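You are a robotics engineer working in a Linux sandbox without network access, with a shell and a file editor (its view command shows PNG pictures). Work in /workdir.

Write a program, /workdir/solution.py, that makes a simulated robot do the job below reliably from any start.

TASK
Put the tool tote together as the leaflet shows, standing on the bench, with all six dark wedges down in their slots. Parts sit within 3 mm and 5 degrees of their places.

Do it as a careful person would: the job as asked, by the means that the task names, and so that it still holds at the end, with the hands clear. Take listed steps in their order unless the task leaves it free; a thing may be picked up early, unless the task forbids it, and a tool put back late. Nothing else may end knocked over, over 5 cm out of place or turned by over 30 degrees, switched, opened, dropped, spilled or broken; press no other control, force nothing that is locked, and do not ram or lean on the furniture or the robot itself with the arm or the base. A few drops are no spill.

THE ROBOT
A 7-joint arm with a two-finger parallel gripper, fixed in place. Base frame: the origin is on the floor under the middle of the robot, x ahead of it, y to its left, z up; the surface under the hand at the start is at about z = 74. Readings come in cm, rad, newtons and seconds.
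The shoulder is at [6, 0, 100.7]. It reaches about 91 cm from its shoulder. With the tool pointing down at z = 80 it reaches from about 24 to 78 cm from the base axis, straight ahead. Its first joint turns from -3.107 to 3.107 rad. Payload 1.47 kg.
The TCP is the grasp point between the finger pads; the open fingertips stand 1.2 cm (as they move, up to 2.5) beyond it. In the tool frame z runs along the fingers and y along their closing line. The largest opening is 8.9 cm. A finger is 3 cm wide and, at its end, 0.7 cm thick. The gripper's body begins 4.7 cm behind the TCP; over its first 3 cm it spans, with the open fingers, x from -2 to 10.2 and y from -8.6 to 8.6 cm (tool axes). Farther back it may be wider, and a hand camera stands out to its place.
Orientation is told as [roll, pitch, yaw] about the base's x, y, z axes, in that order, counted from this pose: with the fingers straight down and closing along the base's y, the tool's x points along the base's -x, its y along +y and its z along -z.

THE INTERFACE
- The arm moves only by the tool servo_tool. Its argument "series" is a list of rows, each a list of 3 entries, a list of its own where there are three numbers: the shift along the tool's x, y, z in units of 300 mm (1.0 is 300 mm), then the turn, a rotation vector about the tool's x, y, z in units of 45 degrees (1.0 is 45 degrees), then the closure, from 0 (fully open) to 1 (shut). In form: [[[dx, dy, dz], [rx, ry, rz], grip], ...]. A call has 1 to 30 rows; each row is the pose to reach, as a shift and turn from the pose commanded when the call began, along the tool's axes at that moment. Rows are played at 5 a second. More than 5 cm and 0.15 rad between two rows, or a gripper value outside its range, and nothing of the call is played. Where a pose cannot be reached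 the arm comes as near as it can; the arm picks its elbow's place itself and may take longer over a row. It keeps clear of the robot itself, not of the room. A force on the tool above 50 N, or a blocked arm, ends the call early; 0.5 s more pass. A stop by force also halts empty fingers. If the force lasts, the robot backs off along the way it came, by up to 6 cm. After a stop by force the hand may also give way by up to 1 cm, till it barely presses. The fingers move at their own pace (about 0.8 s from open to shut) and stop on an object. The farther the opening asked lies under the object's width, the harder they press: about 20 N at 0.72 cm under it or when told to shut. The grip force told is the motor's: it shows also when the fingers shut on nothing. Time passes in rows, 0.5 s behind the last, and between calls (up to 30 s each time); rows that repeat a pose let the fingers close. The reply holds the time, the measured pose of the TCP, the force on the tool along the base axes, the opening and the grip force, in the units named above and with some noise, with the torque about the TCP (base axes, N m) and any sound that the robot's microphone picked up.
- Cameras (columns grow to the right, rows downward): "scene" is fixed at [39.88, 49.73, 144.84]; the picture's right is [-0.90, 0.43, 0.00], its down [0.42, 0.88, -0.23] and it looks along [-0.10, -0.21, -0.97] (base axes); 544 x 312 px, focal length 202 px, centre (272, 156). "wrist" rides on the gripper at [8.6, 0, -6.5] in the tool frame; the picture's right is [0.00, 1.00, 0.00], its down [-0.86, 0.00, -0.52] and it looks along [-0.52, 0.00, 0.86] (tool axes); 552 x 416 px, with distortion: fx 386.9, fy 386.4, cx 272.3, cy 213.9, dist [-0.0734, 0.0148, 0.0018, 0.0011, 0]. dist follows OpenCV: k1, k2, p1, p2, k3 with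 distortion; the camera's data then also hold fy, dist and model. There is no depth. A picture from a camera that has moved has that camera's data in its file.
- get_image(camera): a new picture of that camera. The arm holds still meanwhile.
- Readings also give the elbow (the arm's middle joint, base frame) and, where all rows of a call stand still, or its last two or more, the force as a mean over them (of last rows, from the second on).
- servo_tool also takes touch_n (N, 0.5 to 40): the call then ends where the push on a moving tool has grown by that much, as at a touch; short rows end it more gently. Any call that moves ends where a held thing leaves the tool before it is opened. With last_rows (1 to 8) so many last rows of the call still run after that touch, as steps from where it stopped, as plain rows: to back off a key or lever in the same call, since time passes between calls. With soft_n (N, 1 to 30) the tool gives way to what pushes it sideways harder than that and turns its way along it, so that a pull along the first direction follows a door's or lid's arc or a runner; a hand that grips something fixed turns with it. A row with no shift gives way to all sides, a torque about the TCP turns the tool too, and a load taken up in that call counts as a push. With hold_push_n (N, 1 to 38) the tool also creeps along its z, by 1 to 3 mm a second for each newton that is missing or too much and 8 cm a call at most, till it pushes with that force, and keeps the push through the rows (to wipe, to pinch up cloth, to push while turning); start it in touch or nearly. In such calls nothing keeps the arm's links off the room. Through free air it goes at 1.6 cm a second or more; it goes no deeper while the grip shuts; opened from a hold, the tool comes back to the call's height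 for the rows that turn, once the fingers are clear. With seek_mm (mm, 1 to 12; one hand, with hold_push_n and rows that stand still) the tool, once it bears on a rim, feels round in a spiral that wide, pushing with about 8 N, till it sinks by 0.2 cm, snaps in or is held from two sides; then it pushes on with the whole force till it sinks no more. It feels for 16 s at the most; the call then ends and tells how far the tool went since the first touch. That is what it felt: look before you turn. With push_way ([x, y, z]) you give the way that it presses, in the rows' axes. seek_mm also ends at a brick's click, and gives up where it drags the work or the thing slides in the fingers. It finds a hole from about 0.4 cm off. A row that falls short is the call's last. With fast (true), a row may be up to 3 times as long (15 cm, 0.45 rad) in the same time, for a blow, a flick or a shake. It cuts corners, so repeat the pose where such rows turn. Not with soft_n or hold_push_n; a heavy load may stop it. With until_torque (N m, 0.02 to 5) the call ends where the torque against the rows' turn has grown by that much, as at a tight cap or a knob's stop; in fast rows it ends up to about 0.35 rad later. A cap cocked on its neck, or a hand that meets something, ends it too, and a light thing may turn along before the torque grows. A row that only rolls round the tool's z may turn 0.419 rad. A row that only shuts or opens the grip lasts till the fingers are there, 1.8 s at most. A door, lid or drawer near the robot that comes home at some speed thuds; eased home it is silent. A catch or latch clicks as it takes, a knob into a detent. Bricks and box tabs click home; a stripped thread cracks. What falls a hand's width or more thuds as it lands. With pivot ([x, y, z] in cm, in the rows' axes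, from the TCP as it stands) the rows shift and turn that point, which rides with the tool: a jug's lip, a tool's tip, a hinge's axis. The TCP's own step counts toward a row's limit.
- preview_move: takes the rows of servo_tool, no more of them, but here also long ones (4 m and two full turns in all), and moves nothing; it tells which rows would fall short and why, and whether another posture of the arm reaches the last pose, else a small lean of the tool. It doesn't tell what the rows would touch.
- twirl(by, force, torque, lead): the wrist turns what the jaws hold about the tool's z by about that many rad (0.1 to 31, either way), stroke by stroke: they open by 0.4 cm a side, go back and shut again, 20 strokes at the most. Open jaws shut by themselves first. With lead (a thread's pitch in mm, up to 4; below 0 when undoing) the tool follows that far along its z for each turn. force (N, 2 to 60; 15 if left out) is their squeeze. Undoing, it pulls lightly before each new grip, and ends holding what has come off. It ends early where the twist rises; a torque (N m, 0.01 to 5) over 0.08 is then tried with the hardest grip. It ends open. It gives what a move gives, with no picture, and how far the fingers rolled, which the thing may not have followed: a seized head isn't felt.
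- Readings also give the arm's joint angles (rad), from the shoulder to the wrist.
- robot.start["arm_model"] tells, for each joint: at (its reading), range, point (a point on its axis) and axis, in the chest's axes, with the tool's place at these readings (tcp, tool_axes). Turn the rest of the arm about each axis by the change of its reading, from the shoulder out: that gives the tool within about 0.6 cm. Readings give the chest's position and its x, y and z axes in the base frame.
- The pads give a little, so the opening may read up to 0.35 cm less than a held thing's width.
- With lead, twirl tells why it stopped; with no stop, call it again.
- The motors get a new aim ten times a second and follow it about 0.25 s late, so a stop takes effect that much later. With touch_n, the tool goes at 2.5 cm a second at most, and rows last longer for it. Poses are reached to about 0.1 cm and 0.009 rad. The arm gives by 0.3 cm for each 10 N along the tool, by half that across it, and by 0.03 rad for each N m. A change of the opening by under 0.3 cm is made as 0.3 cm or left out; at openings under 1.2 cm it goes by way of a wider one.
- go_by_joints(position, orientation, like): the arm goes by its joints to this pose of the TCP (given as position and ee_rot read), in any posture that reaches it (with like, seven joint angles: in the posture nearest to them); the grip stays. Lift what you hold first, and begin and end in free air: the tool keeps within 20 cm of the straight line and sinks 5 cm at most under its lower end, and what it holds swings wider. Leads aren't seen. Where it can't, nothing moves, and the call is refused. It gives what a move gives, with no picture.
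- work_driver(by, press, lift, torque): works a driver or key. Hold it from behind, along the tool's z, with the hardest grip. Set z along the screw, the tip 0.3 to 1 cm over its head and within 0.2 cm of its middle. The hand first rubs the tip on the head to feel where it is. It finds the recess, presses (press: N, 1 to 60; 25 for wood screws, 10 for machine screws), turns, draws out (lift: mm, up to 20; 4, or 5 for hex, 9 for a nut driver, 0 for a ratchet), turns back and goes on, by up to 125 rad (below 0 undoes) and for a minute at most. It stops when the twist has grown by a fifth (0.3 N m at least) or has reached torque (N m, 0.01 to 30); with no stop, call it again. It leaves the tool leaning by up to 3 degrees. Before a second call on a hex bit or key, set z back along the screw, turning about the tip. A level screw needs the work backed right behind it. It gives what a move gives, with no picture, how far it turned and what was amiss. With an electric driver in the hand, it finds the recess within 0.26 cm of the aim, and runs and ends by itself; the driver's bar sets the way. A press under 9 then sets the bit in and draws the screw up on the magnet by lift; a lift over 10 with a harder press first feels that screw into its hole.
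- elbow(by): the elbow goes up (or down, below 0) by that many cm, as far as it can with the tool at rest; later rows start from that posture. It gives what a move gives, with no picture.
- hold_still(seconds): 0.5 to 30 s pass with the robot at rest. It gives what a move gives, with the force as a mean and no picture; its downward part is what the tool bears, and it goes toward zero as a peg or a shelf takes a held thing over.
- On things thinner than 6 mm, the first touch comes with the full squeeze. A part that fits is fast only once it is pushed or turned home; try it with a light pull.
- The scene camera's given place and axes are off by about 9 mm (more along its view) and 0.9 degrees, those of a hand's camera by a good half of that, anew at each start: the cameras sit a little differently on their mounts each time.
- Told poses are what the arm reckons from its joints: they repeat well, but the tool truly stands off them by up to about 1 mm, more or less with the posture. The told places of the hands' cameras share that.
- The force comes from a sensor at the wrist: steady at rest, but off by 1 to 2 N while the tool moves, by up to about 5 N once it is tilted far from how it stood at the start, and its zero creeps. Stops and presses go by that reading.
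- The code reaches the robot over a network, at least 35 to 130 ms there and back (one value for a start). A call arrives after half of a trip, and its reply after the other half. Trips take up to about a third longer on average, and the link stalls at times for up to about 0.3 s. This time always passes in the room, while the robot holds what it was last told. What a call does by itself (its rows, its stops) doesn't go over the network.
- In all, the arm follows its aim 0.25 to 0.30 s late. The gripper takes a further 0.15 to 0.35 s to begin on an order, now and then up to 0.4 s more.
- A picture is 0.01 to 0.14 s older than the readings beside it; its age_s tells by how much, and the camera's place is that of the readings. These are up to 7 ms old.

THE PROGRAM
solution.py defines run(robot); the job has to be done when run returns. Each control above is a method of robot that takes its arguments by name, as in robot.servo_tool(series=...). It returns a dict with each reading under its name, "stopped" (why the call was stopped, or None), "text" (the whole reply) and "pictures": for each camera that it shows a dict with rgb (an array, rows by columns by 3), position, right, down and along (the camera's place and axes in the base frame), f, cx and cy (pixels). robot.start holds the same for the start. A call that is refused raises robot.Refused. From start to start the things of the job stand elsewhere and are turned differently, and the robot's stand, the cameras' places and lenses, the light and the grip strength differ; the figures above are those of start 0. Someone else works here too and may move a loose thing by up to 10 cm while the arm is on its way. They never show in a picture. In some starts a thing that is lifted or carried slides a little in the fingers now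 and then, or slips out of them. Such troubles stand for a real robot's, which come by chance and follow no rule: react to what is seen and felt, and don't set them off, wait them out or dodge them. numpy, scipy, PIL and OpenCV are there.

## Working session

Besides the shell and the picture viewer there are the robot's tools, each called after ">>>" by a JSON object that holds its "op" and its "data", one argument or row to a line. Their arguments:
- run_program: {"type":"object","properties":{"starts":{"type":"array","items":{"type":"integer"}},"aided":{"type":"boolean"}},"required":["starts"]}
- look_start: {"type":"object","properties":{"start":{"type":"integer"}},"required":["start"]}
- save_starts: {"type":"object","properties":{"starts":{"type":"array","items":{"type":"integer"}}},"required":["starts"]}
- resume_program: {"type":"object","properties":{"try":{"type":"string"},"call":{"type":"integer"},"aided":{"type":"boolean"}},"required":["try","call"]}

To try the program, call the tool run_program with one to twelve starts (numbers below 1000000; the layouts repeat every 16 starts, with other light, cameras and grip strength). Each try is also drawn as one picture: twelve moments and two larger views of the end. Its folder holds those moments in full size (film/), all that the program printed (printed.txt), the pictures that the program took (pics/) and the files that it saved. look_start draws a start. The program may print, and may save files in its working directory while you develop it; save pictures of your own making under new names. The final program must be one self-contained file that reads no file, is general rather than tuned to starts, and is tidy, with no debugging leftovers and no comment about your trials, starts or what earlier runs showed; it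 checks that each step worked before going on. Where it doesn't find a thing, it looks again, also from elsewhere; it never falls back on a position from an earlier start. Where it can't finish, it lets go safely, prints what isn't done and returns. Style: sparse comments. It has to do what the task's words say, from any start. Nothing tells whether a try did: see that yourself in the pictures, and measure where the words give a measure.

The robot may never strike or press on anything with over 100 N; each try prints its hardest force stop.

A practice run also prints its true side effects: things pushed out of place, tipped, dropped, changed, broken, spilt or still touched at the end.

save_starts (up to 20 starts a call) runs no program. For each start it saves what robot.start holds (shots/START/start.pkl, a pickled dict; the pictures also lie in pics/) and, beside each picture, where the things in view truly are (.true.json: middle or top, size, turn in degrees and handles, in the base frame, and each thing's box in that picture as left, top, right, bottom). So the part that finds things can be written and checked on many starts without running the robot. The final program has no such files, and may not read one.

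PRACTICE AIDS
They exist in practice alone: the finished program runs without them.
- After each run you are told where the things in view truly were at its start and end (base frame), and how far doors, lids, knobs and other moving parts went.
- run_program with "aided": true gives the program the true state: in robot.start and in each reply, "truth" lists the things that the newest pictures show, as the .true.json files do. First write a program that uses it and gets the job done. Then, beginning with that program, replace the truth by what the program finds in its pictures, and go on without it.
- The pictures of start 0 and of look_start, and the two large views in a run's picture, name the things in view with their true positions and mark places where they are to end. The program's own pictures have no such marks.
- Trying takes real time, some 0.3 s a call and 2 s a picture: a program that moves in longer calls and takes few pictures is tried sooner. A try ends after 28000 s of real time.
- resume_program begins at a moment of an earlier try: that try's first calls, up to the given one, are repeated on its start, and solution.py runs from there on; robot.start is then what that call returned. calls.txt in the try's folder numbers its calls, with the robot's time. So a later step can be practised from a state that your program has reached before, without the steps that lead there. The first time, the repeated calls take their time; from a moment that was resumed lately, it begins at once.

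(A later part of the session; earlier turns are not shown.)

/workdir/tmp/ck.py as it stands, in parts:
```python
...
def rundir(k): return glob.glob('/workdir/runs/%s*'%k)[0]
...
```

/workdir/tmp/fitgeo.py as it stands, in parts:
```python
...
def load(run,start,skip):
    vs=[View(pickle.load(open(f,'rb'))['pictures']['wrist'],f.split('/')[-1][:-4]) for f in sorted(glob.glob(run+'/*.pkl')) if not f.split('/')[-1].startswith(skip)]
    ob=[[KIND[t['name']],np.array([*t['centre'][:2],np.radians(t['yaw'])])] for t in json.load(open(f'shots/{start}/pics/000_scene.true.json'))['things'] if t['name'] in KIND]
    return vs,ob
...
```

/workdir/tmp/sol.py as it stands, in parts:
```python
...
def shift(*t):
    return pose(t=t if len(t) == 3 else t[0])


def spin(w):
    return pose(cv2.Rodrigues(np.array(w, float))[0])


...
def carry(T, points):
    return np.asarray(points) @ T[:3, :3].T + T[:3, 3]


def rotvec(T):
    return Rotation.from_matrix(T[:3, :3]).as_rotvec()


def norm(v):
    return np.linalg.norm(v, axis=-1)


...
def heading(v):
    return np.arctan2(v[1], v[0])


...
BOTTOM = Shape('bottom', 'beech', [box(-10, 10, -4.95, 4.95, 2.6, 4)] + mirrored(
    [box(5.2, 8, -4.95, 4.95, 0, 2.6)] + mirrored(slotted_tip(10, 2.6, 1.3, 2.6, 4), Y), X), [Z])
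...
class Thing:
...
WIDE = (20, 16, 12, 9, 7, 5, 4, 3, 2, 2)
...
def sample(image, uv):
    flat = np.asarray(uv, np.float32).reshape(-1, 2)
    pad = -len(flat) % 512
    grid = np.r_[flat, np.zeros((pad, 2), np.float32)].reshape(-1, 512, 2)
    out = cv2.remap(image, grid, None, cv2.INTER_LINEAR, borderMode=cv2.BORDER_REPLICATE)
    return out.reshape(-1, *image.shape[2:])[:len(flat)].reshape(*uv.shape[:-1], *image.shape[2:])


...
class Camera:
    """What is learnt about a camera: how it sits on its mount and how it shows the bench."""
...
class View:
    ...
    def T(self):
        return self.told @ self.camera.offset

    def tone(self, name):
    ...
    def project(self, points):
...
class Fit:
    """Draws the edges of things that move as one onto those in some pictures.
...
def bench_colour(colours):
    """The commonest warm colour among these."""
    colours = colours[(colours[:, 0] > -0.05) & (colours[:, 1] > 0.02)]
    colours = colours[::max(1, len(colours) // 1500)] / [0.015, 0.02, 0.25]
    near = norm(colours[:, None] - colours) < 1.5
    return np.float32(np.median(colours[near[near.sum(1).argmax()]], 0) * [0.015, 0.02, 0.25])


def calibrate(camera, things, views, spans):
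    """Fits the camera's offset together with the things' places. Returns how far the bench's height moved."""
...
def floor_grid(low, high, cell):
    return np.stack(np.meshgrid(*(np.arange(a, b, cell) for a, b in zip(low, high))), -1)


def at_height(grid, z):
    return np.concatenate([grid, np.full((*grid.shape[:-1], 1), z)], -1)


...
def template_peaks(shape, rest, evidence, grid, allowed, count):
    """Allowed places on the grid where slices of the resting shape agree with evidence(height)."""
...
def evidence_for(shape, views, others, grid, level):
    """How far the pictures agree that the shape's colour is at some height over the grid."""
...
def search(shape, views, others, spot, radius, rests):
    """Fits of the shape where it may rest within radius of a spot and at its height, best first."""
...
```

View /workdir/runs/031_start274/film.png

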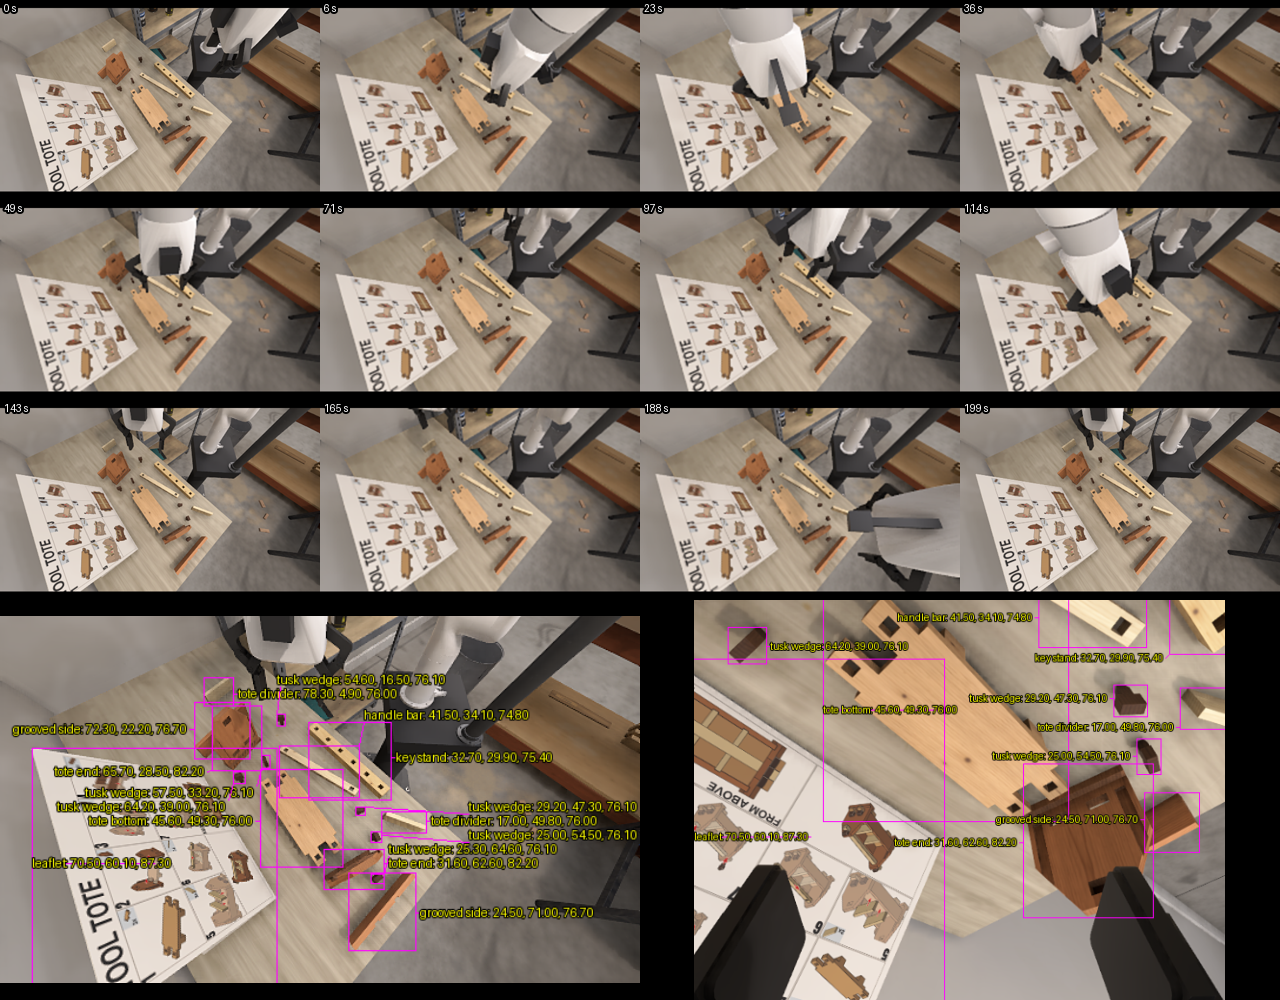

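```bash
cd /workdir && ls runs/031_start274/pics | grep png | tr '\n' ' '; echo; cat tmp/ck.py; cat runs/031_start274/calls.txt | cut -c1-140 | head -32; cat src/20_vision.py
```

```text
000_scene.png 000_wrist.png 002_scene.png 006_wrist.png 008_wrist.png 011_wrist.png 013_wrist.png 016_wrist.png 020_wrist.png 023_wrist.png 026_wrist.png 028_wrist.png 031_wrist.png 033_wrist.png 034_scene.png 038_wrist.png 041_wrist.png 043_wrist.png 046_wrist.png 048_wrist.png 052_wrist.png 055_wrist.png 057_wrist.png 060_wrist.png 062_wrist.png 065_wrist.png 066_scene.png 070_wrist.png 072_wrist.png 074_wrist.png 077_wrist.png 079_wrist.png 083_wrist.png 085_wrist.png 088_wrist.png 090_wrist.png 092_wrist.png 095_wrist.png 
# load checkpoints and pictures of a run
import sys,glob,json,os
src=open('/workdir/solution.py').read(); exec(src)
from PIL import Image
class _Fake: n=0
_S['r']=_Fake(); _log=lambda *a:print(*a)
def rundir(k): return glob.glob('/workdir/runs/%s*'%k)[0]
def job(k,n):
    d=rundir(k); f='%s/K%04d.pkl'%(d,n)
    return _load(f if os.path.exists(f) else '%s/S%04d.pkl'%(d,n))
def picfiles(k):
    d=rundir(k); calls=[l.split() for l in open(d+'/calls.txt')]
    ns=[int(c[0]) for c in calls if 'get_image' in c]; fs=sorted(glob.glob(d+'/pics/*.png'),key=lambda f:int(os.path.basename(f).split('_')[0]))
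    return dict(zip(ns[::-1],fs[::-1]))
def view(k,n,j,opening=None):
    f=picfiles(k)[n]; p=json.load(open(f[:-4]+'.json')); p['rgb']=np.asarray(Image.open(f).convert('RGB'))
    return View(p,j.arm.camera,j.arm.opening if opening is None else opening)
1 0.8 s servo_tool
2 0.8 s get_image
3 2.4 s go_by_joints
4 6.0 s servo_tool
5 6.0 s get_image
6 9.8 s servo_tool
7 9.9 s get_image
8 13.7 s servo_tool
9 13.7 s get_image
10 18.3 s servo_tool
11 18.4 s get_image
12 22.9 s servo_tool
13 23.0 s get_image
14 28.6 s servo_tool
15 30.1 s servo_tool
16 30.2 s get_image
17 35.6 s servo_tool
18 35.6 s get_image
19 40.6 s servo_tool
20 40.7 s get_image
21 44.9 s servo_tool
22 44.9 s get_image
23 48.5 s servo_tool
24 48.6 s get_image
25 51.8 s servo_tool
26 51.8 s get_image
27 65.0 s get_image
28 71.1 s go_by_joints
29 74.7 s servo_tool
30 74.8 s get_image
31 78.6 s servo_tool
32 78.6 s get_image

# ---------------------------------------------------------------- vision

CAMERA = pose(Rotation.from_matrix([[0, -0.8558, -0.5172], [1, 0, 0], [0, -0.5172, 0.8558]]).as_matrix(),
              (8.63, 0, -6.41))
# Mean and spread of log(R/G), log(G/B) and log(G), counted from the bench's colour.
TONES = {
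    'bench': [((0, 0, 0), (.02, .022, .2)), ((.02, .03, -.55), (.025, .035, .3))],
    'grey': [((-.035, -.12, -.2), (.04, .05, .8))],
    'paper': [((-.045, -.1, .33), (.025, .035, .15))],
    'beech': [((.14, .165, .09), (.02, .027, .16)), ((.17, .21, -.55), (.045, .06, .35))],
    'cherry': [((.28, .22, -.2), (.035, .04, .22)), ((.35, .31, -.7), (.06, .08, .45))],
    'pine': [((.02, .063, .27), (.02, .02, .14)), ((.075, .145, -.35), (.035, .05, .27)),
             ((.14, .19, -.45), (.04, .04, .2))],
    'walnut': [((.2, .06, -.87), (.03, .03, .18)), ((.22, .14, -1.2), (.06, .07, .33))],
    'deal': [((.07, .175, .2), (.025, .027, .14)), ((.16, .32, -.55), (.05, .09, .35))],
}
WIDE = (20, 16, 12, 9, 7, 5, 4, 3, 2, 2)
NEAR = (6, 6, 5, 4, 3, 2, 2)
# How far things may be from where they are thought to be: three shifts and three turns.
ON_BENCH = np.array([3, 3, 0.02, 0.0005, 0.0005, 0.5])
ANYHOW = np.array([0.3, 0.3, 0.3, 0.05, 0.05, 0.05])


def tip_reach(opening):
    return np.interp(opening, [0, 1.2, 2.7, 4.5, 6.7, 8.9], [2.45, 2.42, 2.36, 2.2, 1.8, 1.2])


def finger_blocks(opening, margin=0.0):
    y, tip, m = opening / 2, tip_reach(opening), margin
    return np.array(mirrored([box(-1.5 - m, 1.5 + m, y - m / 3, y + 0.75 + m, tip - 1.9, tip + m),
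                              box(-1.5 - m, 1.5 + m, y - m / 3, y + 1.35 + m, -4.7, tip - 1.8 + m)], Y))


def sample(image, uv):
    flat = np.asarray(uv, np.float32).reshape(-1, 2)
    pad = -len(flat) % 512
    grid = np.r_[flat, np.zeros((pad, 2), np.float32)].reshape(-1, 512, 2)
    out = cv2.remap(image, grid, None, cv2.INTER_LINEAR, borderMode=cv2.BORDER_REPLICATE)
    return out.reshape(-1, *image.shape[2:])[:len(flat)].reshape(*uv.shape[:-1], *image.shape[2:])


def tone_shares(colour, burnt):
    """How well each pixel suits each tone. Where a channel is burnt out, its colour is only a lower bound."""
    like = dict.fromkeys(TONES, 0)
    for tone, modes in TONES.items():
        for mean, spread in modes:
            off = (colour - np.float32(mean)) / np.float32(spread)
            off[burnt & (off < 0)] = 0
            like[tone] += (1 + np.einsum('ijk,ijk->ij', off, off) / 4) ** -4 / np.float32(np.prod(spread) ** 0.5)
    ground = like['bench'] + like['grey']
    rivals = 0.15 * (sum(like.values()) - ground)
    return {tone: l / (l + 0.01 + rivals + (ground - l if tone in ('bench', 'grey') else ground - 0.15 * l))
            for tone, l in like.items()}


class Camera:
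    """What is learnt about a camera: how it sits on its mount and how it shows the bench."""

    def __init__(self):
        self.offset, self.bench = np.eye(4), None


class View:
    def __init__(self, picture, camera, opening=None):
        self.camera, self.opening = camera, opening
        axes = np.c_[picture['right'], picture['down'], picture['along']]
        self.told = pose(Rotation.from_matrix(axes).as_matrix(), picture['position'])
        self.tool = self.told @ inv(CAMERA)
        self.focal = np.array([picture['f'], picture.get('fy', picture['f'])])
        self.centre = np.array([picture['cx'], picture['cy']]) - 0.5
        self.dist = picture.get('dist', np.zeros(5))
        rgb = np.asarray(picture['rgb'], np.float32)
        self.size = np.array(rgb.shape[1::-1])
        self.image = cv2.GaussianBlur(rgb, (0, 0), 0.6)
        log = np.log(cv2.GaussianBlur(rgb, (0, 0), 1.0) + 4)
        self.colour = np.dstack([log[..., 0] - log[..., 1], log[..., 1] - log[..., 2], log[..., 1]])
        self.shares = None

    @property
    def T(self):
        return self.told @ self.camera.offset

    def tone(self, name):
        if self.shares is None:
            colour = self.colour - self.camera.bench
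            plain = (np.abs(colour) < [0.025, 0.03, 0.7]).all(2)
            if plain.mean() > 0.1:
                colour[..., 2] -= np.clip(np.percentile(colour[plain, 2], 60), -0.3, 0.3)
            self.shares = tone_shares(colour, self.image[..., [0, 1, 1]] > 250)
            self.shares['paper'] = cv2.morphologyEx(  # the drawings on it count as paper
                self.shares['paper'], cv2.MORPH_CLOSE, cv2.getStructuringElement(cv2.MORPH_CROSS, (91, 91)))
        return self.shares[name]

    def project(self, points):
        c = carry(inv(self.T), points)
        depth = np.maximum(c[..., 2], 1)
        x, y = c[..., 0] / depth, c[..., 1] / depth
        k1, k2, p1, p2, k3 = self.dist
        r2 = np.minimum(x * x + y * y, 2)
        gain = 1 + r2 * (k1 + r2 * (k2 + r2 * k3))
        uv = np.stack([x * gain + 2 * p1 * x * y + p2 * (r2 + 2 * x * x),
                       y * gain + p1 * (r2 + 2 * y * y) + 2 * p2 * x * y], -1) * self.focal + self.centre
        return uv, (c[..., 2] > 3) & (uv > 4).all(-1) & (uv < self.size - 5).all(-1)

    def outline(self, blocks):
        mask = np.zeros(self.size[::-1], np.uint8)
        for block in blocks:
            if carry(inv(self.T), block)[:, 2].max() > 3:
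                cv2.fillConvexPoly(mask, cv2.convexHull(self.project(block)[0].round().astype(np.int32)), 1)
        return mask

    def fingers(self):
        return [] if self.opening is None else carry(self.tool, finger_blocks(self.opening, 0.15))

    def visible(self, thing, others):
        """Indices of the edge points that this picture can show."""
        shape, T, eye = thing.shape, thing.T, self.T[:3, 3]
        index = np.nonzero(norm(carry(T, shape.edges) - eye) < shape.range)[0]
        index = index[self.project(carry(T, shape.edges[index]))[1]]
        lifted = shape.edges + 0.05 * shape.outward
        if len(index):
            index = index[~hidden(shape.normals, shape.offsets, lifted[index], carry(inv(T), eye))]
        if len(index) and self.opening is not None:
            index = index[~hidden(*planes(self.fingers()), carry(T, lifted[index]), eye)]
        ray = carry(T, shape.middle) - eye
        for other in others:
            k = np.clip((other.middle - eye) @ ray / (ray @ ray), 0, 1)
            near = norm(eye + k * ray - other.middle) < other.shape.radius + k * shape.radius + 1
            if len(index) and near and other is not thing:
                back = inv(other.T)
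                index = index[~hidden(other.shape.normals, other.shape.offsets,
                                      carry(back @ T, lifted[index]), carry(back, eye))]
        return index

    def match(self, shape, T, index, span):
        """Seeks each edge point across its edge: offset (px), weight, slope (px per cm), support, rim."""
        points, along, outward = carry(T, shape.edges[index]), *(
            v[index] @ T[:3, :3].T for v in (shape.along, shape.outward))
        rays = points - self.T[:3, 3]
        across = unit(np.cross(rays, along))
        across *= np.where((across * outward).sum(1) < 0, -1, 1)[:, None]
        rim = np.abs((unit(np.cross(across, along)) * outward).sum(1)) < shape.sharpness[index]
        uv, framed = self.project(points)
        tangent = unit(self.project(points + 0.02 * along)[0] - uv)
        normal = tangent[:, ::-1] * [1, -1]
        gain = ((self.project(points + 0.02 * across)[0] - uv) * normal).sum(1) / 0.02
        normal *= np.sign(gain)[:, None]
        steps = np.arange(-span - 2.5, span + 2.6, 0.5)
        spots = uv[:, None] + normal[:, None] * steps[:, None]
        profile = sum(sample(self.image, spots + k * tangent[:, None]) for k in (-1.5, 0, 1.5)) / 3
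        slope = norm(profile[:, 5:-3] - profile[:, 3:-5]) / np.sqrt(profile[:, 4:-4].mean(2) / 120 + 0.1)
        tone = sample(self.tone(shape.tone), spots)
        inner, outer, steps = tone[:, :-8], tone[:, 8:], steps[4:-4]
        fitting = np.where(rim[:, None], (0.15 + 0.85 * inner) * (1 - 0.6 * outer),
                           0.15 + 0.85 * np.minimum(inner, outer))
        if span > 6:  # from afar only the outline can be told from other edges
            fitting = rim[:, None] * np.clip(1.6 * inner, 0, 1) * np.clip(1 - 1.6 * outer, 0, 1)
        merit = slope / (slope + 15) * fitting * np.exp(-0.5 * (steps / (0.6 * span)) ** 2)
        merit = merit[:, 1:-1] * ((slope[:, 1:-1] > slope[:, :-2]) & (slope[:, 1:-1] >= slope[:, 2:]))
        i, j = np.arange(len(index)), merit.argmax(1) + 1
        a, b, c = slope[i, j - 1], slope[i, j], slope[i, j + 1]
        found = framed & (merit.max(1) > 0)
        offset = np.where(found, steps[j] + 0.25 * (a - c) / np.minimum(a - 2 * b + c, -1e-6), span)
        weight = found * np.clip(b / 20, 0, 1) ** 2 * np.clip(fitting[i, j] * 2.5, 0, 1)
        tolerance = np.maximum(0.9, 0.037 * np.abs(gain))
        support = found * np.clip((b - 3) / 7, 0, 1) * np.exp(-0.5 * (offset / tolerance) ** 2)
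        support *= np.clip(0.2 + 2 * inner[i, j], 0, 1)
        shaded = outward[:, 2] < -0.4  # lower edges merge with the shadow
        weight *= np.where(shaded, 0.3, 1) / (1 + (offset / ((0.7 if span > 6 else 0.3) * span)) ** 2) ** 2
        return offset, weight, across * np.abs(gain)[:, None], support, rim & ~shaded


class Fit:
    """Draws the edges of things that move as one onto those in some pictures.

    spread holds what is known beforehand: three shifts and three turns, about the axes of the pose `about`.
    """

    def __init__(self, things, views, others, spread=ON_BENCH, about=None, spans=(6, 5, 4, 3, 2, 2), move=np.eye(4)):
        about = shift(things[0].T[:3, 3]) if about is None else about
        others = [other for other in others if other not in things]
        back, stiffness = inv(about), np.diag(np.asarray(spread, float) ** -2)
        for step, span in enumerate(spans):
            if step in (0, len(spans) - 2):
                group = [Thing(thing.shape, move @ thing.T) for thing in things]
                seen = [(view, thing, view.visible(moved, others + group))
                        for view in views for thing, moved in zip(things, group)]
            so_far = back @ move @ about
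            H, g = stiffness.copy(), -stiffness @ np.r_[so_far[:3, 3], rotvec(so_far)]
            support, rims = [np.zeros(0)], [np.zeros(0, bool)]
            for view, thing, index in seen:
                if len(index) > 3:
                    offset, weight, slope, good, rim = view.match(thing.shape, move @ thing.T, index, span)
                    slope = slope @ about[:3, :3]
                    J = np.c_[slope, np.cross(carry(back @ move @ thing.T, thing.shape.edges[index]), slope)]
                    H += J.T @ (J * weight[:, None])
                    g += J.T @ (weight * offset)
                    support.append(good)
                    rims.append(rim)
            change = np.linalg.solve(H, g)
            move = rigid(about @ shift(change[:3]) @ spin(change[3:]) @ back @ move)
        support, rims = np.concatenate(support), np.concatenate(rims)
        self.move, self.T = move, rigid(move @ things[0].T)
        self.count, self.total = rims.sum(), support.sum()
        self.score = support[rims].sum() / (self.count + 3)
        self.merit = self.total * self.score


def lengthwise(fit, views, others):
    """A bar's long edges fit anywhere along it: this moves the fit to where the few edges across it do as well."""
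    others = [other for other in others if other.shape is not HANDLE]

    def evidence(offset):
        bar, total = Thing(HANDLE, fit.T @ shift(offset * X)), -min(10, 12 * abs(offset))
        for view in views:
            index = view.visible(bar, others)
            if len(index):
                *_, support, rim = view.match(HANDLE, bar.T, index, 2)
                across = np.abs(HANDLE.along[index, 0]) < 0.5
                total += (support[across] - 0.3).sum() + 0.3 * (support[rim & ~across] - 0.45).sum()
        return total

    if fit.count < 20 or evidence(0) > 40 * len(views):
        return fit
    offset = max(np.arange(-75, 76) * 0.06, key=evidence)
    moved = Thing(HANDLE, fit.T @ shift(offset * X))
    return Fit([moved], views, others, ANYHOW / 10, spans=(3, 2, 2)) if offset else fit


def bench_colour(colours):
    """The commonest warm colour among these."""
    colours = colours[(colours[:, 0] > -0.05) & (colours[:, 1] > 0.02)]
    colours = colours[::max(1, len(colours) // 1500)] / [0.015, 0.02, 0.25]
    near = norm(colours[:, None] - colours) < 1.5
    return np.float32(np.median(colours[near[near.sum(1).argmax()]], 0) * [0.015, 0.02, 0.25])


def calibrate(camera, things, views, spans):
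    """Fits the camera's offset together with the things' places. Returns how far the bench's height moved."""
    rise = 0.0
    for span in spans:
        n = 7 + 3 * len(things)
        H, g = np.diag(np.r_[[4.0] * 3, [1e4] * 3, 4.0, np.ones(n - 7)]), np.zeros(n)
        for view, (k, thing) in itertools.product(views, enumerate(things)):
            index = view.visible(thing, things)
            if len(index) < 10:
                continue
            offset, weight, slope, _, _ = view.match(thing.shape, thing.T, index, span)
            points = carry(thing.T, thing.shape.edges[index])
            local = slope @ view.T[:3, :3]
            J = np.zeros((len(index), n))
            J[:, :7] = np.c_[-local, -np.cross(carry(inv(view.T), points), local), slope[:, 2]]
            J[:, 7 + 3 * k:10 + 3 * k] = np.c_[slope[:, :2], np.cross(points - thing.T[:3, 3], slope)[:, 2]]
            H += J.T @ (J * weight[:, None])
            g += J.T @ (weight * offset)
        change = np.linalg.solve(H, g)
        camera.offset = camera.offset @ shift(change[:3]) @ spin(change[3:6])
        for thing, (x, y, turn) in zip(things, change[7:].reshape(-1, 3)):
            thing.T = shift(x, y, change[6]) @ spin_about(thing.T[:3, 3], turn * Z) @ thing.T
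        rise += change[6]
    return rise


def floor_grid(low, high, cell):
    return np.stack(np.meshgrid(*(np.arange(a, b, cell) for a, b in zip(low, high))), -1)


def at_height(grid, z):
    return np.concatenate([grid, np.full((*grid.shape[:-1], 1), z)], -1)


def same_both_ways(shape, T):
    return any(abs(rotvec(T @ twin @ inv(T))[2]) > 3 for twin in shape.twins)


def template_peaks(shape, rest, evidence, grid, allowed, count):
    """Allowed places on the grid where slices of the resting shape agree with evidence(height)."""
    cell = grid[0, 1, 0] - grid[0, 0, 0]
    hull = carry(rest, shape.hull)
    top, reach = hull[:, 2].max(), norm(hull[:, :2]).max()
    half = int((reach + 1.5) / cell) + 1
    patch = floor_grid([-half * cell] * 2, [(half + 0.5) * cell] * 2, cell / 2)[:4 * half + 1, :4 * half + 1]
    layers = []
    for z in [top - 0.1, 0.55 * top, 0.2 * top][:3 if top > 2 else 1]:
        solid = shape.inside(carry(inv(rest), at_height(patch, z))).astype(np.float32)
        ring = cv2.dilate(solid, np.ones((2 * int(2 / cell) + 1,) * 2)) - cv2.dilate(solid, np.ones((3, 3)))
        kernel = solid / solid.sum() - (0.3 if layers else 0.7) * ring / ring.sum()
        layers.append((kernel * (0.5 if layers else 1), evidence(z)))
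    halves = same_both_ways(shape, rest) or top > 5
    turns = np.arange(0, np.pi if halves else 2 * np.pi, min(0.26, 1.0 / reach))
    best, best_turn = np.full(grid.shape[:2], -9, np.float32), np.zeros(grid.shape[:2])
    for turn in turns:
        warp = cv2.getRotationMatrix2D((2 * half, 2 * half), -np.degrees(turn), 1)
        score = 0
        for kernel, layer in layers:
            turned = cv2.blur(cv2.warpAffine(kernel, warp, kernel.shape), (3, 3))[::2, ::2] * 4
            score = score + cv2.filter2D(layer, -1, turned, borderType=cv2.BORDER_CONSTANT)
        best_turn[score > best] = turn
        best = np.maximum(best, score)
    best *= allowed * 2 / (len(layers) + 1)
    peaks = []
    for _ in range(count):
        cell_index = np.unravel_index(best.argmax(), best.shape)
        peaks.append((best[cell_index], shift(*grid[cell_index], 0) @ spin(best_turn[cell_index] * Z) @ rest))
        best[norm(grid - grid[cell_index]) < max(1.5, 0.4 * reach)] = -9
    return peaks


def evidence_for(shape, views, others, grid, level):
    """How far the pictures agree that the shape's colour is at some height over the grid."""
    maps = []
    for view in views:
        free = 1 - view.outline(view.fingers()).astype(np.float32)
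        for other in others:
            covered = cv2.dilate(view.outline(carry(other.T, other.shape.blocks)), np.ones((5, 5)))
            free *= 1 - covered * (1 if other.shape is LEAFLET else np.minimum(1, 3 * view.tone(other.shape.tone)))
        maps.append(np.dstack([free * view.tone(shape.tone), free]))

    def evidence(z):
        total = np.zeros((*grid.shape[:2], 2))
        for view, both in zip(views, maps):
            uv, framed = view.project(at_height(grid, level + z))
            total = total + sample(both, uv) * framed[..., None]
        return (total[..., 0] / (total[..., 1] + 0.4)).astype(np.float32)

    return evidence


def turned_round(shape, T):
    return spin_about(carry(T, shape.middle), np.pi * Z) @ T


def best_facing(shape, fit, views, others):
    """Some things look much the same both ways round: takes the way that shows more of their edges."""
    if same_both_ways(shape, fit.T):
        return fit
    spans = (3, 2, 2) if fit.score > 0.7 else WIDE
    other_way = Fit([Thing(shape, turned_round(shape, fit.T))], views, others, spans=spans)
    return max(fit, other_way, key=lambda f: f.total)


def overlap(shape, T, other):
    return other.shape.inside(carry(inv(other.T) @ T, shape.skin)).mean()


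def tumbled_poses(shape, views, others, spot, radius, count=5):
    """Poses at any height and any way up in which the shape fills a space that has its colour in the pictures."""
    cell, reach, dice = 0.25 if shape is WEDGE else 0.4, radius + shape.radius, np.random.default_rng(0)
    grid = floor_grid(spot[:2] - reach, spot[:2] + reach, cell)
    evidence = evidence_for(shape, views, others, grid, spot[2])
    space = np.pad(np.array([evidence((k + 0.5) * cell).T for k in range(int(22 / cell))]).transpose(1, 2, 0) ** 3, 1)
    origin = np.r_[grid[0, 0] - cell, spot[2] - cell / 2]
    cells = np.argwhere(space > 0.1)
    for other in others:
        near = cells[norm(origin + cells * cell - other.middle) < other.shape.radius]
        space[tuple(near[other.shape.inside(carry(inv(other.T), origin + near * cell))].T)] = 0
    cells = np.argwhere(space >= 0.5 * space.max())
    points = 0.95 * (dice.permutation(shape.skin)[:60] - shape.middle)

    def filled(middles, turns):
        index = ((middles[:, None] + points @ turns.transpose(0, 2, 1) - origin) / cell).round().astype(int)
        return space[tuple(np.clip(index, 0, np.array(space.shape) - 1).T)].mean(0)

    middles, turns = origin + dice.choice(cells, 20000) * cell, Rotation.random(20000, dice).as_matrix()
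    scores = filled(middles, turns)
    for step in np.geomspace(1.2, 0.1, 80):
        keep = np.argsort(-scores)[:400]
        middles, turns, scores = middles[keep], turns[keep], scores[keep]
        sways = dice.normal(0, step, (400, 3)) / np.maximum(1, norm(np.cross(points[:, None], np.eye(3))).max(0))
        moved = middles + dice.normal(0, step / 2, (400, 3)), turns @ Rotation.from_rotvec(sways).as_matrix()
        better = filled(*moved) > scores
        middles[better], turns[better] = moved[0][better], moved[1][better]
        scores = filled(middles, turns)
    found = []
    for k in np.argsort(-scores):
        T = pose(turns[k], middles[k]) @ shift(-shape.middle)
        if len(found) < count and all(shape.apart(T @ twin, other) > 1 for other in found for twin in shape.twins):
            found.append(T)
    return found


def search(shape, views, others, spot, radius, rests):
    """Fits of the shape where it may rest within radius of a spot and at its height, best first."""
    reach = radius + shape.radius + 2
    grid = floor_grid(spot[:2] - reach, spot[:2] + reach, 0.3 if shape is WEDGE else 0.4)
    evidence = functools.lru_cache(None)(evidence_for(shape, views, others, grid, spot[2]))
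    allowed, fits = norm(grid - spot[:2]) < radius, []
    for stand in (other.T[:2] for other in others if other.shape is STAND):  # the bench ends just before it
        allowed &= (grid - stand[:, 3]) @ stand[:, 1] * np.sign(stand[:, 1] @ stand[:, 3]) > -10
    count = 20 if len(rests) == 1 else 3 if radius < 30 else 8
    peaks = [peak for rest in rests for peak in template_peaks(shape, rest, evidence, grid, allowed, count)]
    for merit, T in sorted(peaks, key=lambda peak: -peak[0]):
        if merit > 0.12:
            fit = Fit([Thing(shape, shift(spot[2] * Z) @ T)], views, others, spans=WIDE)
            fit = best_facing(shape, fit, views, others)
            if fit.count > 20 and all(overlap(shape, fit.T, other) < 0.1 for other in others):
                fits.append(fit)
                if fit.score > 0.8 and len(rests) == 1:
                    break
    return sorted(fits, key=lambda f: -f.score)


def leaflet_pose(views, frame):
    """The leaflet's pose behind the frame, where its face covers the paper in the pictures best, or None."""
    x, up = np.array(list(itertools.product((0, 3, 8, 14, 18, 20.3, 21.7, 24), (-3, -0.7, 0.7, 3, 7, 12, 18)))).T
    points = np.concatenate(mirrored([np.c_[x, -9.75 + 0.5 * up, np.maximum(0, 0.866 * up)]], X))
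    inside = np.tile((x < 21) & (up > 0), 2)
    T, size = frame @ shift(28, 0, 0) @ spin(-QUARTER * Z), np.array([24, 14, 0.5])
    for counts in (25, 17, 11), (7, 7, 7), (7, 7, 7):
        steps = itertools.product(*(np.linspace(-most, most, n) for most, n in zip(size, counts)))
        poses = np.array([T @ shift(u, v, 0) @ spin(turn * Z) for u, v, turn in steps])
        paper = seen = 0
        for view in views:
            uv, framed = view.project(points @ poses[:, :3, :3].transpose(0, 2, 1) + poses[:, None, :3, 3])
            framed = framed * (1 - sample(view.outline(view.fingers()), uv))
            paper, seen = paper + framed * sample(view.tone('paper'), uv), seen + framed
        share = (paper + 0.1) / (seen + 0.3)
        scores = share[:, inside].mean(1) - share[:, ~inside].mean(1)
        T, size = poses[scores.argmax()], 3 * size / (np.array(counts) - 1)
    return Fit([Thing(LEAFLET, T)], views, [], spans=WIDE).T if scores.max() > 0.35 else None
```

```bash
cd /workdir && export OMP_NUM_THREADS=1 && cat > tmp/t26.py <<'EOF'
from ck import *
k='031_start274'; d=rundir(k)
def pic(f):
    p=json.load(open(f[:-4]+'.json')); p['rgb']=np.asarray(Image.open(f).convert('RGB')); return p
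sh=np.array([6,0,100.7]); level=74
ims=[]
for f in sorted(glob.glob(d+'/pics/*scene.png'))[1:]:
    view=View(pic(f),Camera()); grid = floor_grid((15, -60), (90, 80), 0.7)
    uv, framed = view.project(at_height(grid, level)); near = np.abs(norm(grid - sh[:2]) - 54) < 26
    view.camera.bench = bench_colour(sample(view.colour, uv)[framed & near])
    ev = evidence_for(BOTTOM, [view], [], grid, level)
    print(f[-14:],view.camera.bench.round(3),[(round(float(m),2),T[:2,3].round(0).tolist(),round(float(np.degrees(heading(T[:3,0]))))) for m,T in template_peaks(BOTTOM, BOTTOM.rests[0], ev, grid, near, 3)])
    print('  colour at bottom',(sample(view.colour,view.project(np.array([[45.6,49.3,78.]]))[0])-view.camera.bench).round(3))
    ims.append(np.hstack([view.image[...,::-1].astype(np.uint8),cv2.cvtColor((view.tone('beech')*255).astype(np.uint8),8)]))
cv2.imwrite('tmp/v.png',np.vstack(ims))
cam=Camera(); fs=sorted(glob.glob(d+'/pics/*wrist.png'))[1:12]
views=[View(pic(f),cam,8.88) for f in fs]
for v in views: print(v.told[:3,3].round(0),v.project(np.array([[45.6,49.3,78.]])))
EOF
python3 tmp/t26.py 2>&1 | cut -c1-220
```

```text
/002_scene.png [0.044 0.12  4.988] [(0.55, [46.0, 49.0], 130), (0.41, [50.0, 44.0], 126), (0.35, [43.0, 54.0], 126)]
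  colour at bottom [[0.145 0.165 0.146]]
/034_scene.png [0.043 0.118 5.023] [(0.55, [46.0, 49.0], 130), (0.41, [50.0, 44.0], 126), (0.34, [43.0, 54.0], 126)]
  colour at bottom [[0.144 0.172 0.103]]
/066_scene.png [0.044 0.119 5.022] [(0.55, [46.0, 49.0], 130), (0.41, [50.0, 44.0], 126), (0.34, [43.0, 54.0], 126)]
  colour at bottom [[0.144 0.172 0.105]]
[ 27.  51. 109.] (array([[269.95731167, 110.70732891]]), array([ True]))
[ 44.  40. 109.] (array([[ 431.32042995, -184.27624512]]), array([False]))
[ 52.  36. 117.] (array([[ 329.69299111, -223.82566612]]), array([False]))
[ 57.  36. 114.] (array([[114.29882823, -56.8747135 ]]), array([False]))
[ 42.  61. 114.] (array([[265.802283  , 223.76272209]]), array([ True]))
[ 44.  47. 116.] (array([[264.03440469, 139.39222858]]), array([ True]))
[ 58.  42. 114.] (array([[272.88550582, 231.85267631]]), array([ True]))
[ 32.  62. 114.] (array([[425.64066122, -87.56774112]]), array([False]))
[ 49.  48. 109.] (array([[ 295.59039797, -103.65508107]]), array([False]))
[ 41.  41. 109.] (array([[186.81155267, -24.07893898]]), array([False]))
[ 45.  27. 109.] (array([[281.01225935, 142.005924  ]]), array([ True]))
```

View /workdir/tmp/v.png

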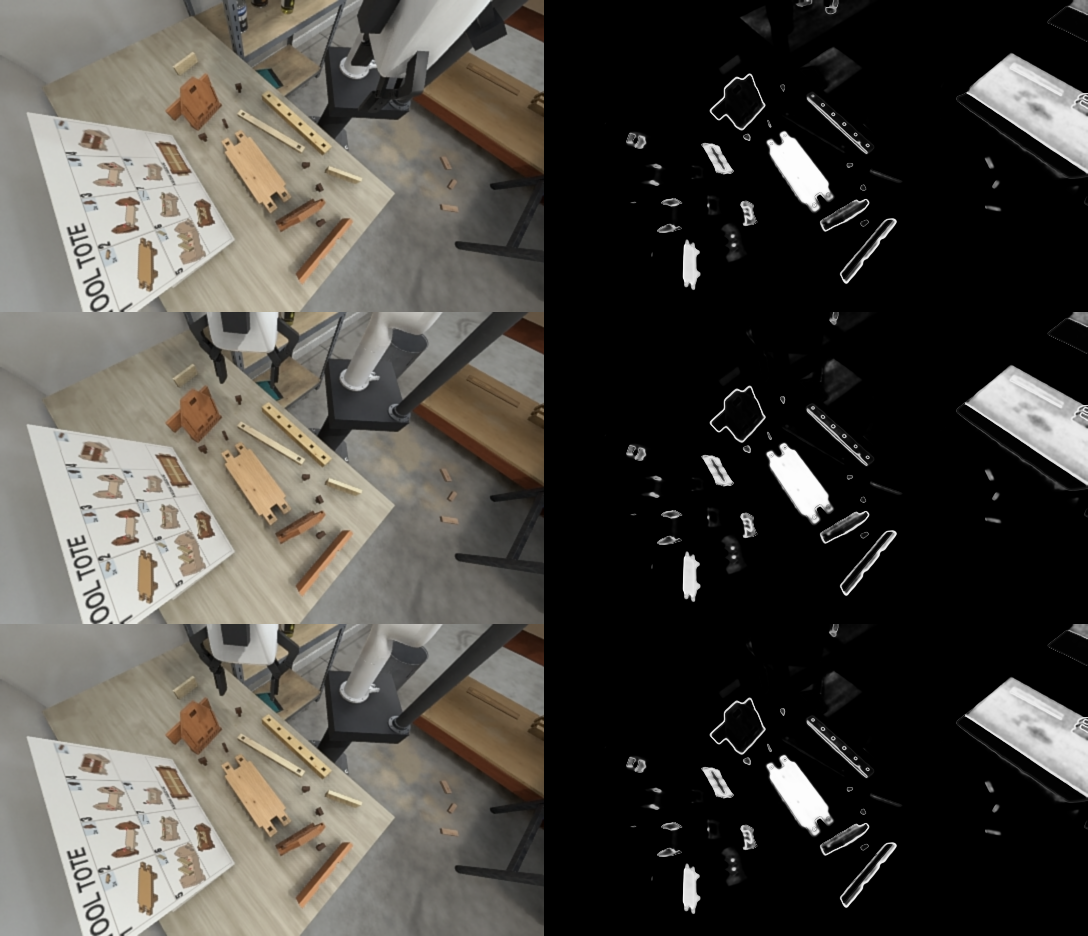

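```bash
cd /workdir && export OMP_NUM_THREADS=1 && cat > tmp/t26.py <<'EOF'
from ck import *
k='031_start274'; d=rundir(k)
def pic(f):
    p=json.load(open(f[:-4]+'.json')); p['rgb']=np.asarray(Image.open(f).convert('RGB')); return p
cam=Camera(); fs=sorted(glob.glob(d+'/pics/*wrist.png'))[1:12]
views=[View(pic(f),cam,8.88) for f in fs]
frame=shift(46,49,74)@spin(np.radians(40)*Z)
grid = carry(frame, at_height(floor_grid((-15, -30), (15, 30), 1.0), 0))
colours = [sample(view.colour, uv)[framed] for view in views for uv, framed in [view.project(grid)]]
cam.bench = bench_colour(np.concatenate(colours)); print('bench',cam.bench)
for v in views:
    uv,fr=v.project(np.array([[45.6,49.3,78.],[40,25,74.]])); print((sample(v.colour,uv)-cam.bench)[fr].round(3).tolist())
fits=search(BOTTOM, views, [], frame[:3, 3], 35, BOTTOM.rests)
for fit in fits[:4]:
    b=Thing(BOTTOM,fit.T); cam.offset=np.eye(4); rise=calibrate(cam,[b],views,WIDE)
    print(fit.T[:3,3].round(1),round(fit.score,2),fit.count,'->',b.T[:3,3].round(1),round(rise,2),round(Fit([b],views,[],spans=(2,2)).score,2),cam.offset[:3,3].round(2),np.degrees(rotvec(cam.offset)).round(2))
ims=[np.vstack([v.image[...,::-1].astype(np.uint8),cv2.cvtColor((v.tone('beech')*255).astype(np.uint8),8)]) for v in (views[0],views[4],views[5],views[6])]
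cv2.imwrite('tmp/v.png',cv2.resize(np.hstack(ims),None,fx=.65,fy=.65,interpolation=cv2.INTER_AREA))
EOF
python3 tmp/t26.py 2>&1 | cut -c1-220
```

```text
bench [0.07135437 0.09204567 1.842905  ]
[[0.164000004529953, 0.12999999523162842, -0.01899999938905239], [-0.054999999701976776, -0.06599999964237213, -0.3499999940395355]]
[]
[]
[[-0.004000000189989805, -0.024000000208616257, -0.36000001430511475]]
[[0.18299999833106995, 0.02199999988079071, 0.10199999809265137], [-0.007000000216066837, -0.13899999856948853, -0.3409999907016754]]
[[0.16500000655651093, 0.0949999988079071, -0.010999999940395355], [0.03500000014901161, -0.11299999803304672, -0.35499998927116394]]
[[0.19200000166893005, 0.15800000727176666, 0.14900000393390656], [0.008999999612569809, -0.02800000086426735, -0.3709999918937683]]
[]
[]
[]
[[0.2329999953508377, 0.027000000700354576, 0.12600000202655792]]
[45.9 49.3 74. ] 0.04 1147 -> [45.5 49.4 73.9] -0.13 0.12 [0.25 0.7  0.11] [ 0.42 -0.14 -0.13]
[34.3 24.1 74. ] 0.01 267 -> [34.  23.6 73.8] -0.21 0.01 [ 0.52  0.13 -0.25] [-0.26 -0.47  0.04]
[42.3 38.9 74. ] 0.01 762 -> [42.3 39.1 73.6] -0.36 0.02 [-0.49  0.21  1.29] [ 0.45  1.03 -0.08]
[42.  54.4 74. ] 0.01 1087 -> [41.6 54.2 74.1] 0.1 0.02 [-0.04  1.2  -0.36] [0.94 0.29 0.05]
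```

View /workdir/tmp/v.png

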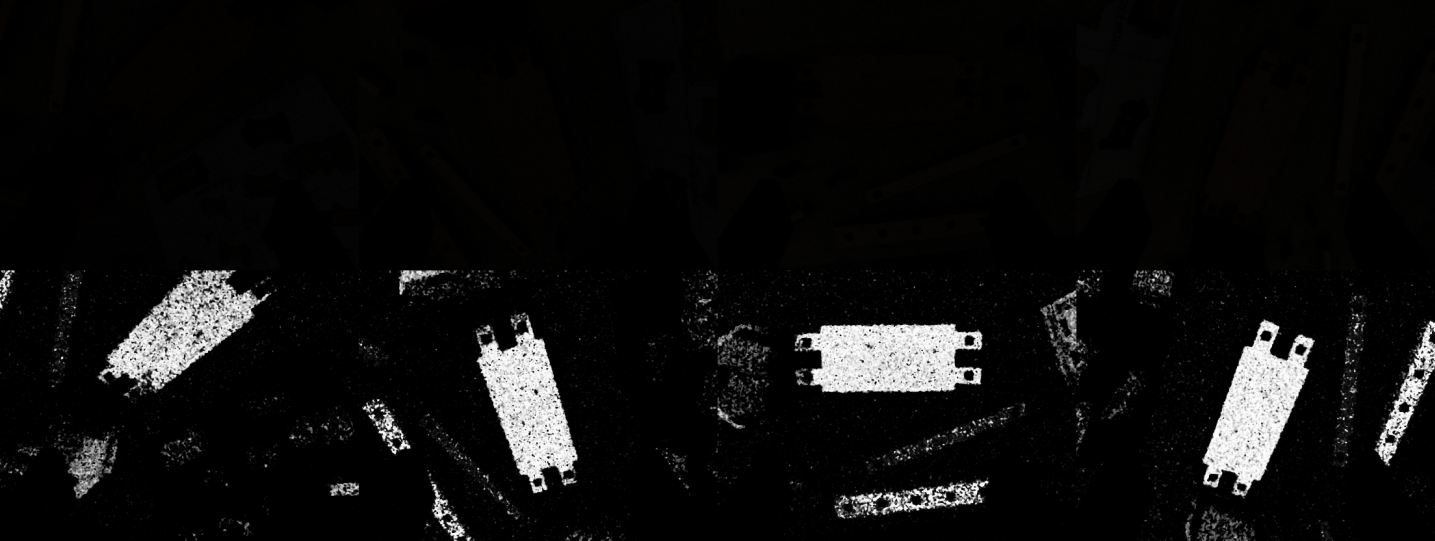

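```bash
cd /workdir && export OMP_NUM_THREADS=1 && cat > tmp/t27.py <<'EOF'
import glob,numpy as np,cv2,json,os
for f in sorted(glob.glob('runs/031_start274/pics/*.png'))[:16]:
    im=cv2.imread(f); print(os.path.basename(f),im.reshape(-1,3).mean(0).round(1),np.percentile(im,[1,50,99]),im.max())
print(json.load(open('runs/031_start274/pics/006_wrist.json')))
rows=[]
for f in sorted(glob.glob('runs/*/pics/000_wrist.png'))+sorted(glob.glob('shots/*/pics/000_wrist.png')):
    im=cv2.imread(f); s=cv2.imread(f.replace('wrist','scene')); rows.append((round(float(np.median(im[...,1]))),round(float(np.median(s[...,1]))),f.split('/')[1].split('start')[-1]))
rows=sorted(set(rows)); print(len(rows),rows[:12],rows[-8:]); print(sorted(rows,key=lambda r:r[1])[:6])
EOF
python3 tmp/t27.py | cut -c1-700
```

```text
000_scene.png [118.5 129.5 135.4] [ 22. 131. 224.] 255
000_wrist.png [1.3 1.8 2.3] [0. 2. 6.] 8
002_scene.png [118.5 129.5 135.4] [ 22. 131. 224.] 255
006_wrist.png [1.5 1.9 2.4] [0. 2. 5.] 8
008_wrist.png [1.7 2.  2.4] [0. 2. 6.] 8
011_wrist.png [1.4 1.9 2.3] [0. 2. 5.] 9
013_wrist.png [1.3 1.7 2.2] [0. 2. 6.] 9
016_wrist.png [1.5 2.  2.5] [0. 2. 6.] 9
020_wrist.png [1.6 2.2 2.8] [0. 2. 6.] 10
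023_wrist.png [2.  2.7 3.3] [0. 3. 7.] 10
026_wrist.png [1.5 1.8 2.2] [0. 2. 5.] 8
028_wrist.png [1.6 2.  2.3] [0. 2. 6.] 9
031_wrist.png [1.8 2.2 2.6] [0. 2. 6.] 9
033_wrist.png [1.9 2.4 2.9] [0. 2. 6.] 9
034_scene.png [119.2 129.8 135.5] [ 24. 132. 226.] 255
038_wrist.png [1.9 2.5 3. ] [0. 2. 7.] 9
{'position': [27.43, 51.33, 109.19], 'right': [0.0998, 0.995, -0.0011], 'down': [0.6993, -0.0694, 0.7115], 'along': [0.7078, -0.0719, -0.7027], 'f': 386.9, 'cx': 272.3, 'cy': 213.9, 'fy': 386.4, 'dist': [-0.0734, 0.0148, 0.0018, 0.0011, 0], 'model': 'radial', 'age_s': 0.085}
83 [(2, 134, '274'), (114, 117, '250'), (115, 113, '1'), (117, 114, '1'), (117, 138, '2'), (119, 140, '253'), (119, 148, '259'), (121, 136, '100'), (122, 123, '113'), (123, 131, '8'), (124, 134, '15'), (127, 121, '272')] [(166, 174, '255'), (170, 143, '3'), (173, 131, '115'), (178, 125, '279'), (180, 104, '262'), (181, 134, '12'), (181, 146, '109'), (192, 167, '266')]
[(180, 104, '262'), (142, 106, '6'), (129, 108, '257'), (115, 113, '1'), (117, 114, '1'), (114, 117, '250')]
```

>>> {"op": "save_starts", "data": {
  "starts": [274,1000,1001,1002,1003,1004,1005,1006,1007,1008,1009,1010,1011,1012,1013,1014,1015,1016,1017,1018]
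}}

```text
shots/274: start.pkl, pics/000_scene.true.json, pics/000_wrist.true.json
shots/1000: start.pkl, pics/000_scene.true.json, pics/000_wrist.true.json
shots/1001: start.pkl, pics/000_scene.true.json, pics/000_wrist.true.json
shots/1002: start.pkl, pics/000_scene.true.json, pics/000_wrist.true.json
shots/1003: start.pkl, pics/000_scene.true.json, pics/000_wrist.true.json
shots/1004: start.pkl, pics/000_scene.true.json, pics/000_wrist.true.json
shots/1005: start.pkl, pics/000_scene.true.json, pics/000_wrist.true.json
shots/1006: start.pkl, pics/000_scene.true.json, pics/000_wrist.true.json
shots/1007: start.pkl, pics/000_scene.true.json, pics/000_wrist.true.json
shots/1008: start.pkl, pics/000_scene.true.json, pics/000_wrist.true.json
shots/1009: start.pkl, pics/000_scene.true.json, pics/000_wrist.true.json
shots/1010: start.pkl, pics/000_scene.true.json, pics/000_wrist.true.json
shots/1011: start.pkl, pics/000_scene.true.json, pics/000_wrist.true.json
shots/1012: start.pkl, pics/000_scene.true.json, pics/000_wrist.true.json
shots/1013: start.pkl, pics/000_scene.true.json, pics/000_wrist.true.json
shots/1014: start.pkl, pics/000_scene.true.json, pics/000_wrist.true.json
shots/1015: start.pkl, pics/000_scene.true.json, pics/000_wrist.true.json
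shots/1016: start.pkl, pics/000_scene.true.json, pics/000_wrist.true.json
shots/1017: start.pkl, pics/000_scene.true.json, pics/000_wrist.true.json
shots/1018: start.pkl, pics/000_scene.true.json, pics/000_wrist.true.json
```

```bash
cd /workdir && cat > tmp/t28.py <<'EOF'
import glob,numpy as np,cv2,json,os,sys
rows=[]
for f in glob.glob('shots/*/pics/*wrist*.png'):
    n=int(f.split('/')[1])
    if n<int(sys.argv[1]): continue
    im=cv2.imread(f); s=cv2.imread(f.replace('wrist','scene')); rows.append((round(float(np.median(im[...,1]))),round(float(np.median(s[...,1]))),n))
rows=sorted(set(rows)); print(len(rows),rows[:8],rows[-5:]); print(sorted(rows,key=lambda r:r[1])[:4],sorted(rows,key=lambda r:r[1])[-4:])
EOF
python3 tmp/t28.py 200
```

```text
20 [(2, 134, 274), (110, 138, 1016), (120, 152, 1006), (126, 144, 1002), (127, 133, 1008), (127, 148, 1012), (129, 145, 1010), (131, 166, 1007)] [(153, 135, 1009), (157, 143, 1001), (157, 152, 1015), (174, 136, 1000), (179, 130, 1004)]
[(134, 128, 1018), (179, 130, 1004), (143, 132, 1011), (127, 133, 1008)] [(157, 152, 1015), (139, 157, 1014), (152, 164, 1003), (131, 166, 1007)]
```

```bash
cd /workdir && export OMP_NUM_THREADS=1 && cat > tmp/t27.py <<'EOF'
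import glob,numpy as np,cv2,json,os
a=cv2.imread('runs/031_start274/pics/000_wrist.png'); b=cv2.imread('shots/274/pics/000_wrist.png'); print('same as saved',np.abs(a.astype(int)-b).mean())
ims=[cv2.imread('runs/031_start274/pics/%s_wrist.png'%n).astype(np.float32) for n in ('000','016','020','023')]
for im in ims:
    hp=im-cv2.GaussianBlur(im,(0,0),2); print('noise',np.round(hp.std((0,1)),2),'corr rg',round(np.corrcoef(hp[...,1].ravel(),hp[...,2].ravel())[0,1],2),'neigh',round(np.corrcoef(hp[:,1:,1].ravel(),hp[:,:-1,1].ravel())[0,1],2))
for n in '258','266','250':
    im=cv2.imread(sorted(glob.glob('runs/*start%s/pics/*_wrist.png'%n))[5]).astype(np.float32); hp=im-cv2.GaussianBlur(im,(0,0),2); print(n,'noise',np.round(1.48*np.median(np.abs(hp),(0,1)),2),np.median(im))
f=lambda im,s:np.clip((cv2.GaussianBlur(im,(0,0),s) if s else im)*45,0,255).astype(np.uint8)
cv2.imwrite('tmp/v.png',np.vstack([np.hstack([f(ims[0],0),f(ims[2],0)]),np.hstack([f(ims[0],1.2),f(ims[2],1.2)])]))
EOF
python3 tmp/t27.py | cut -c1-700
```

```text
same as saved 0.0
noise [0.73 0.75 0.77] corr rg 0.71 neigh 0.3
noise [0.73 0.75 0.77] corr rg 0.71 neigh 0.3
noise [0.73 0.76 0.78] corr rg 0.71 neigh 0.31
noise [0.76 0.78 0.8 ] corr rg 0.72 neigh 0.32
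258 noise [3.32 3.41 3.46] 127.0
266 noise [2.67 2.65 2.33] 192.0
250 noise [2.42 2.55 2.57] 148.0
```

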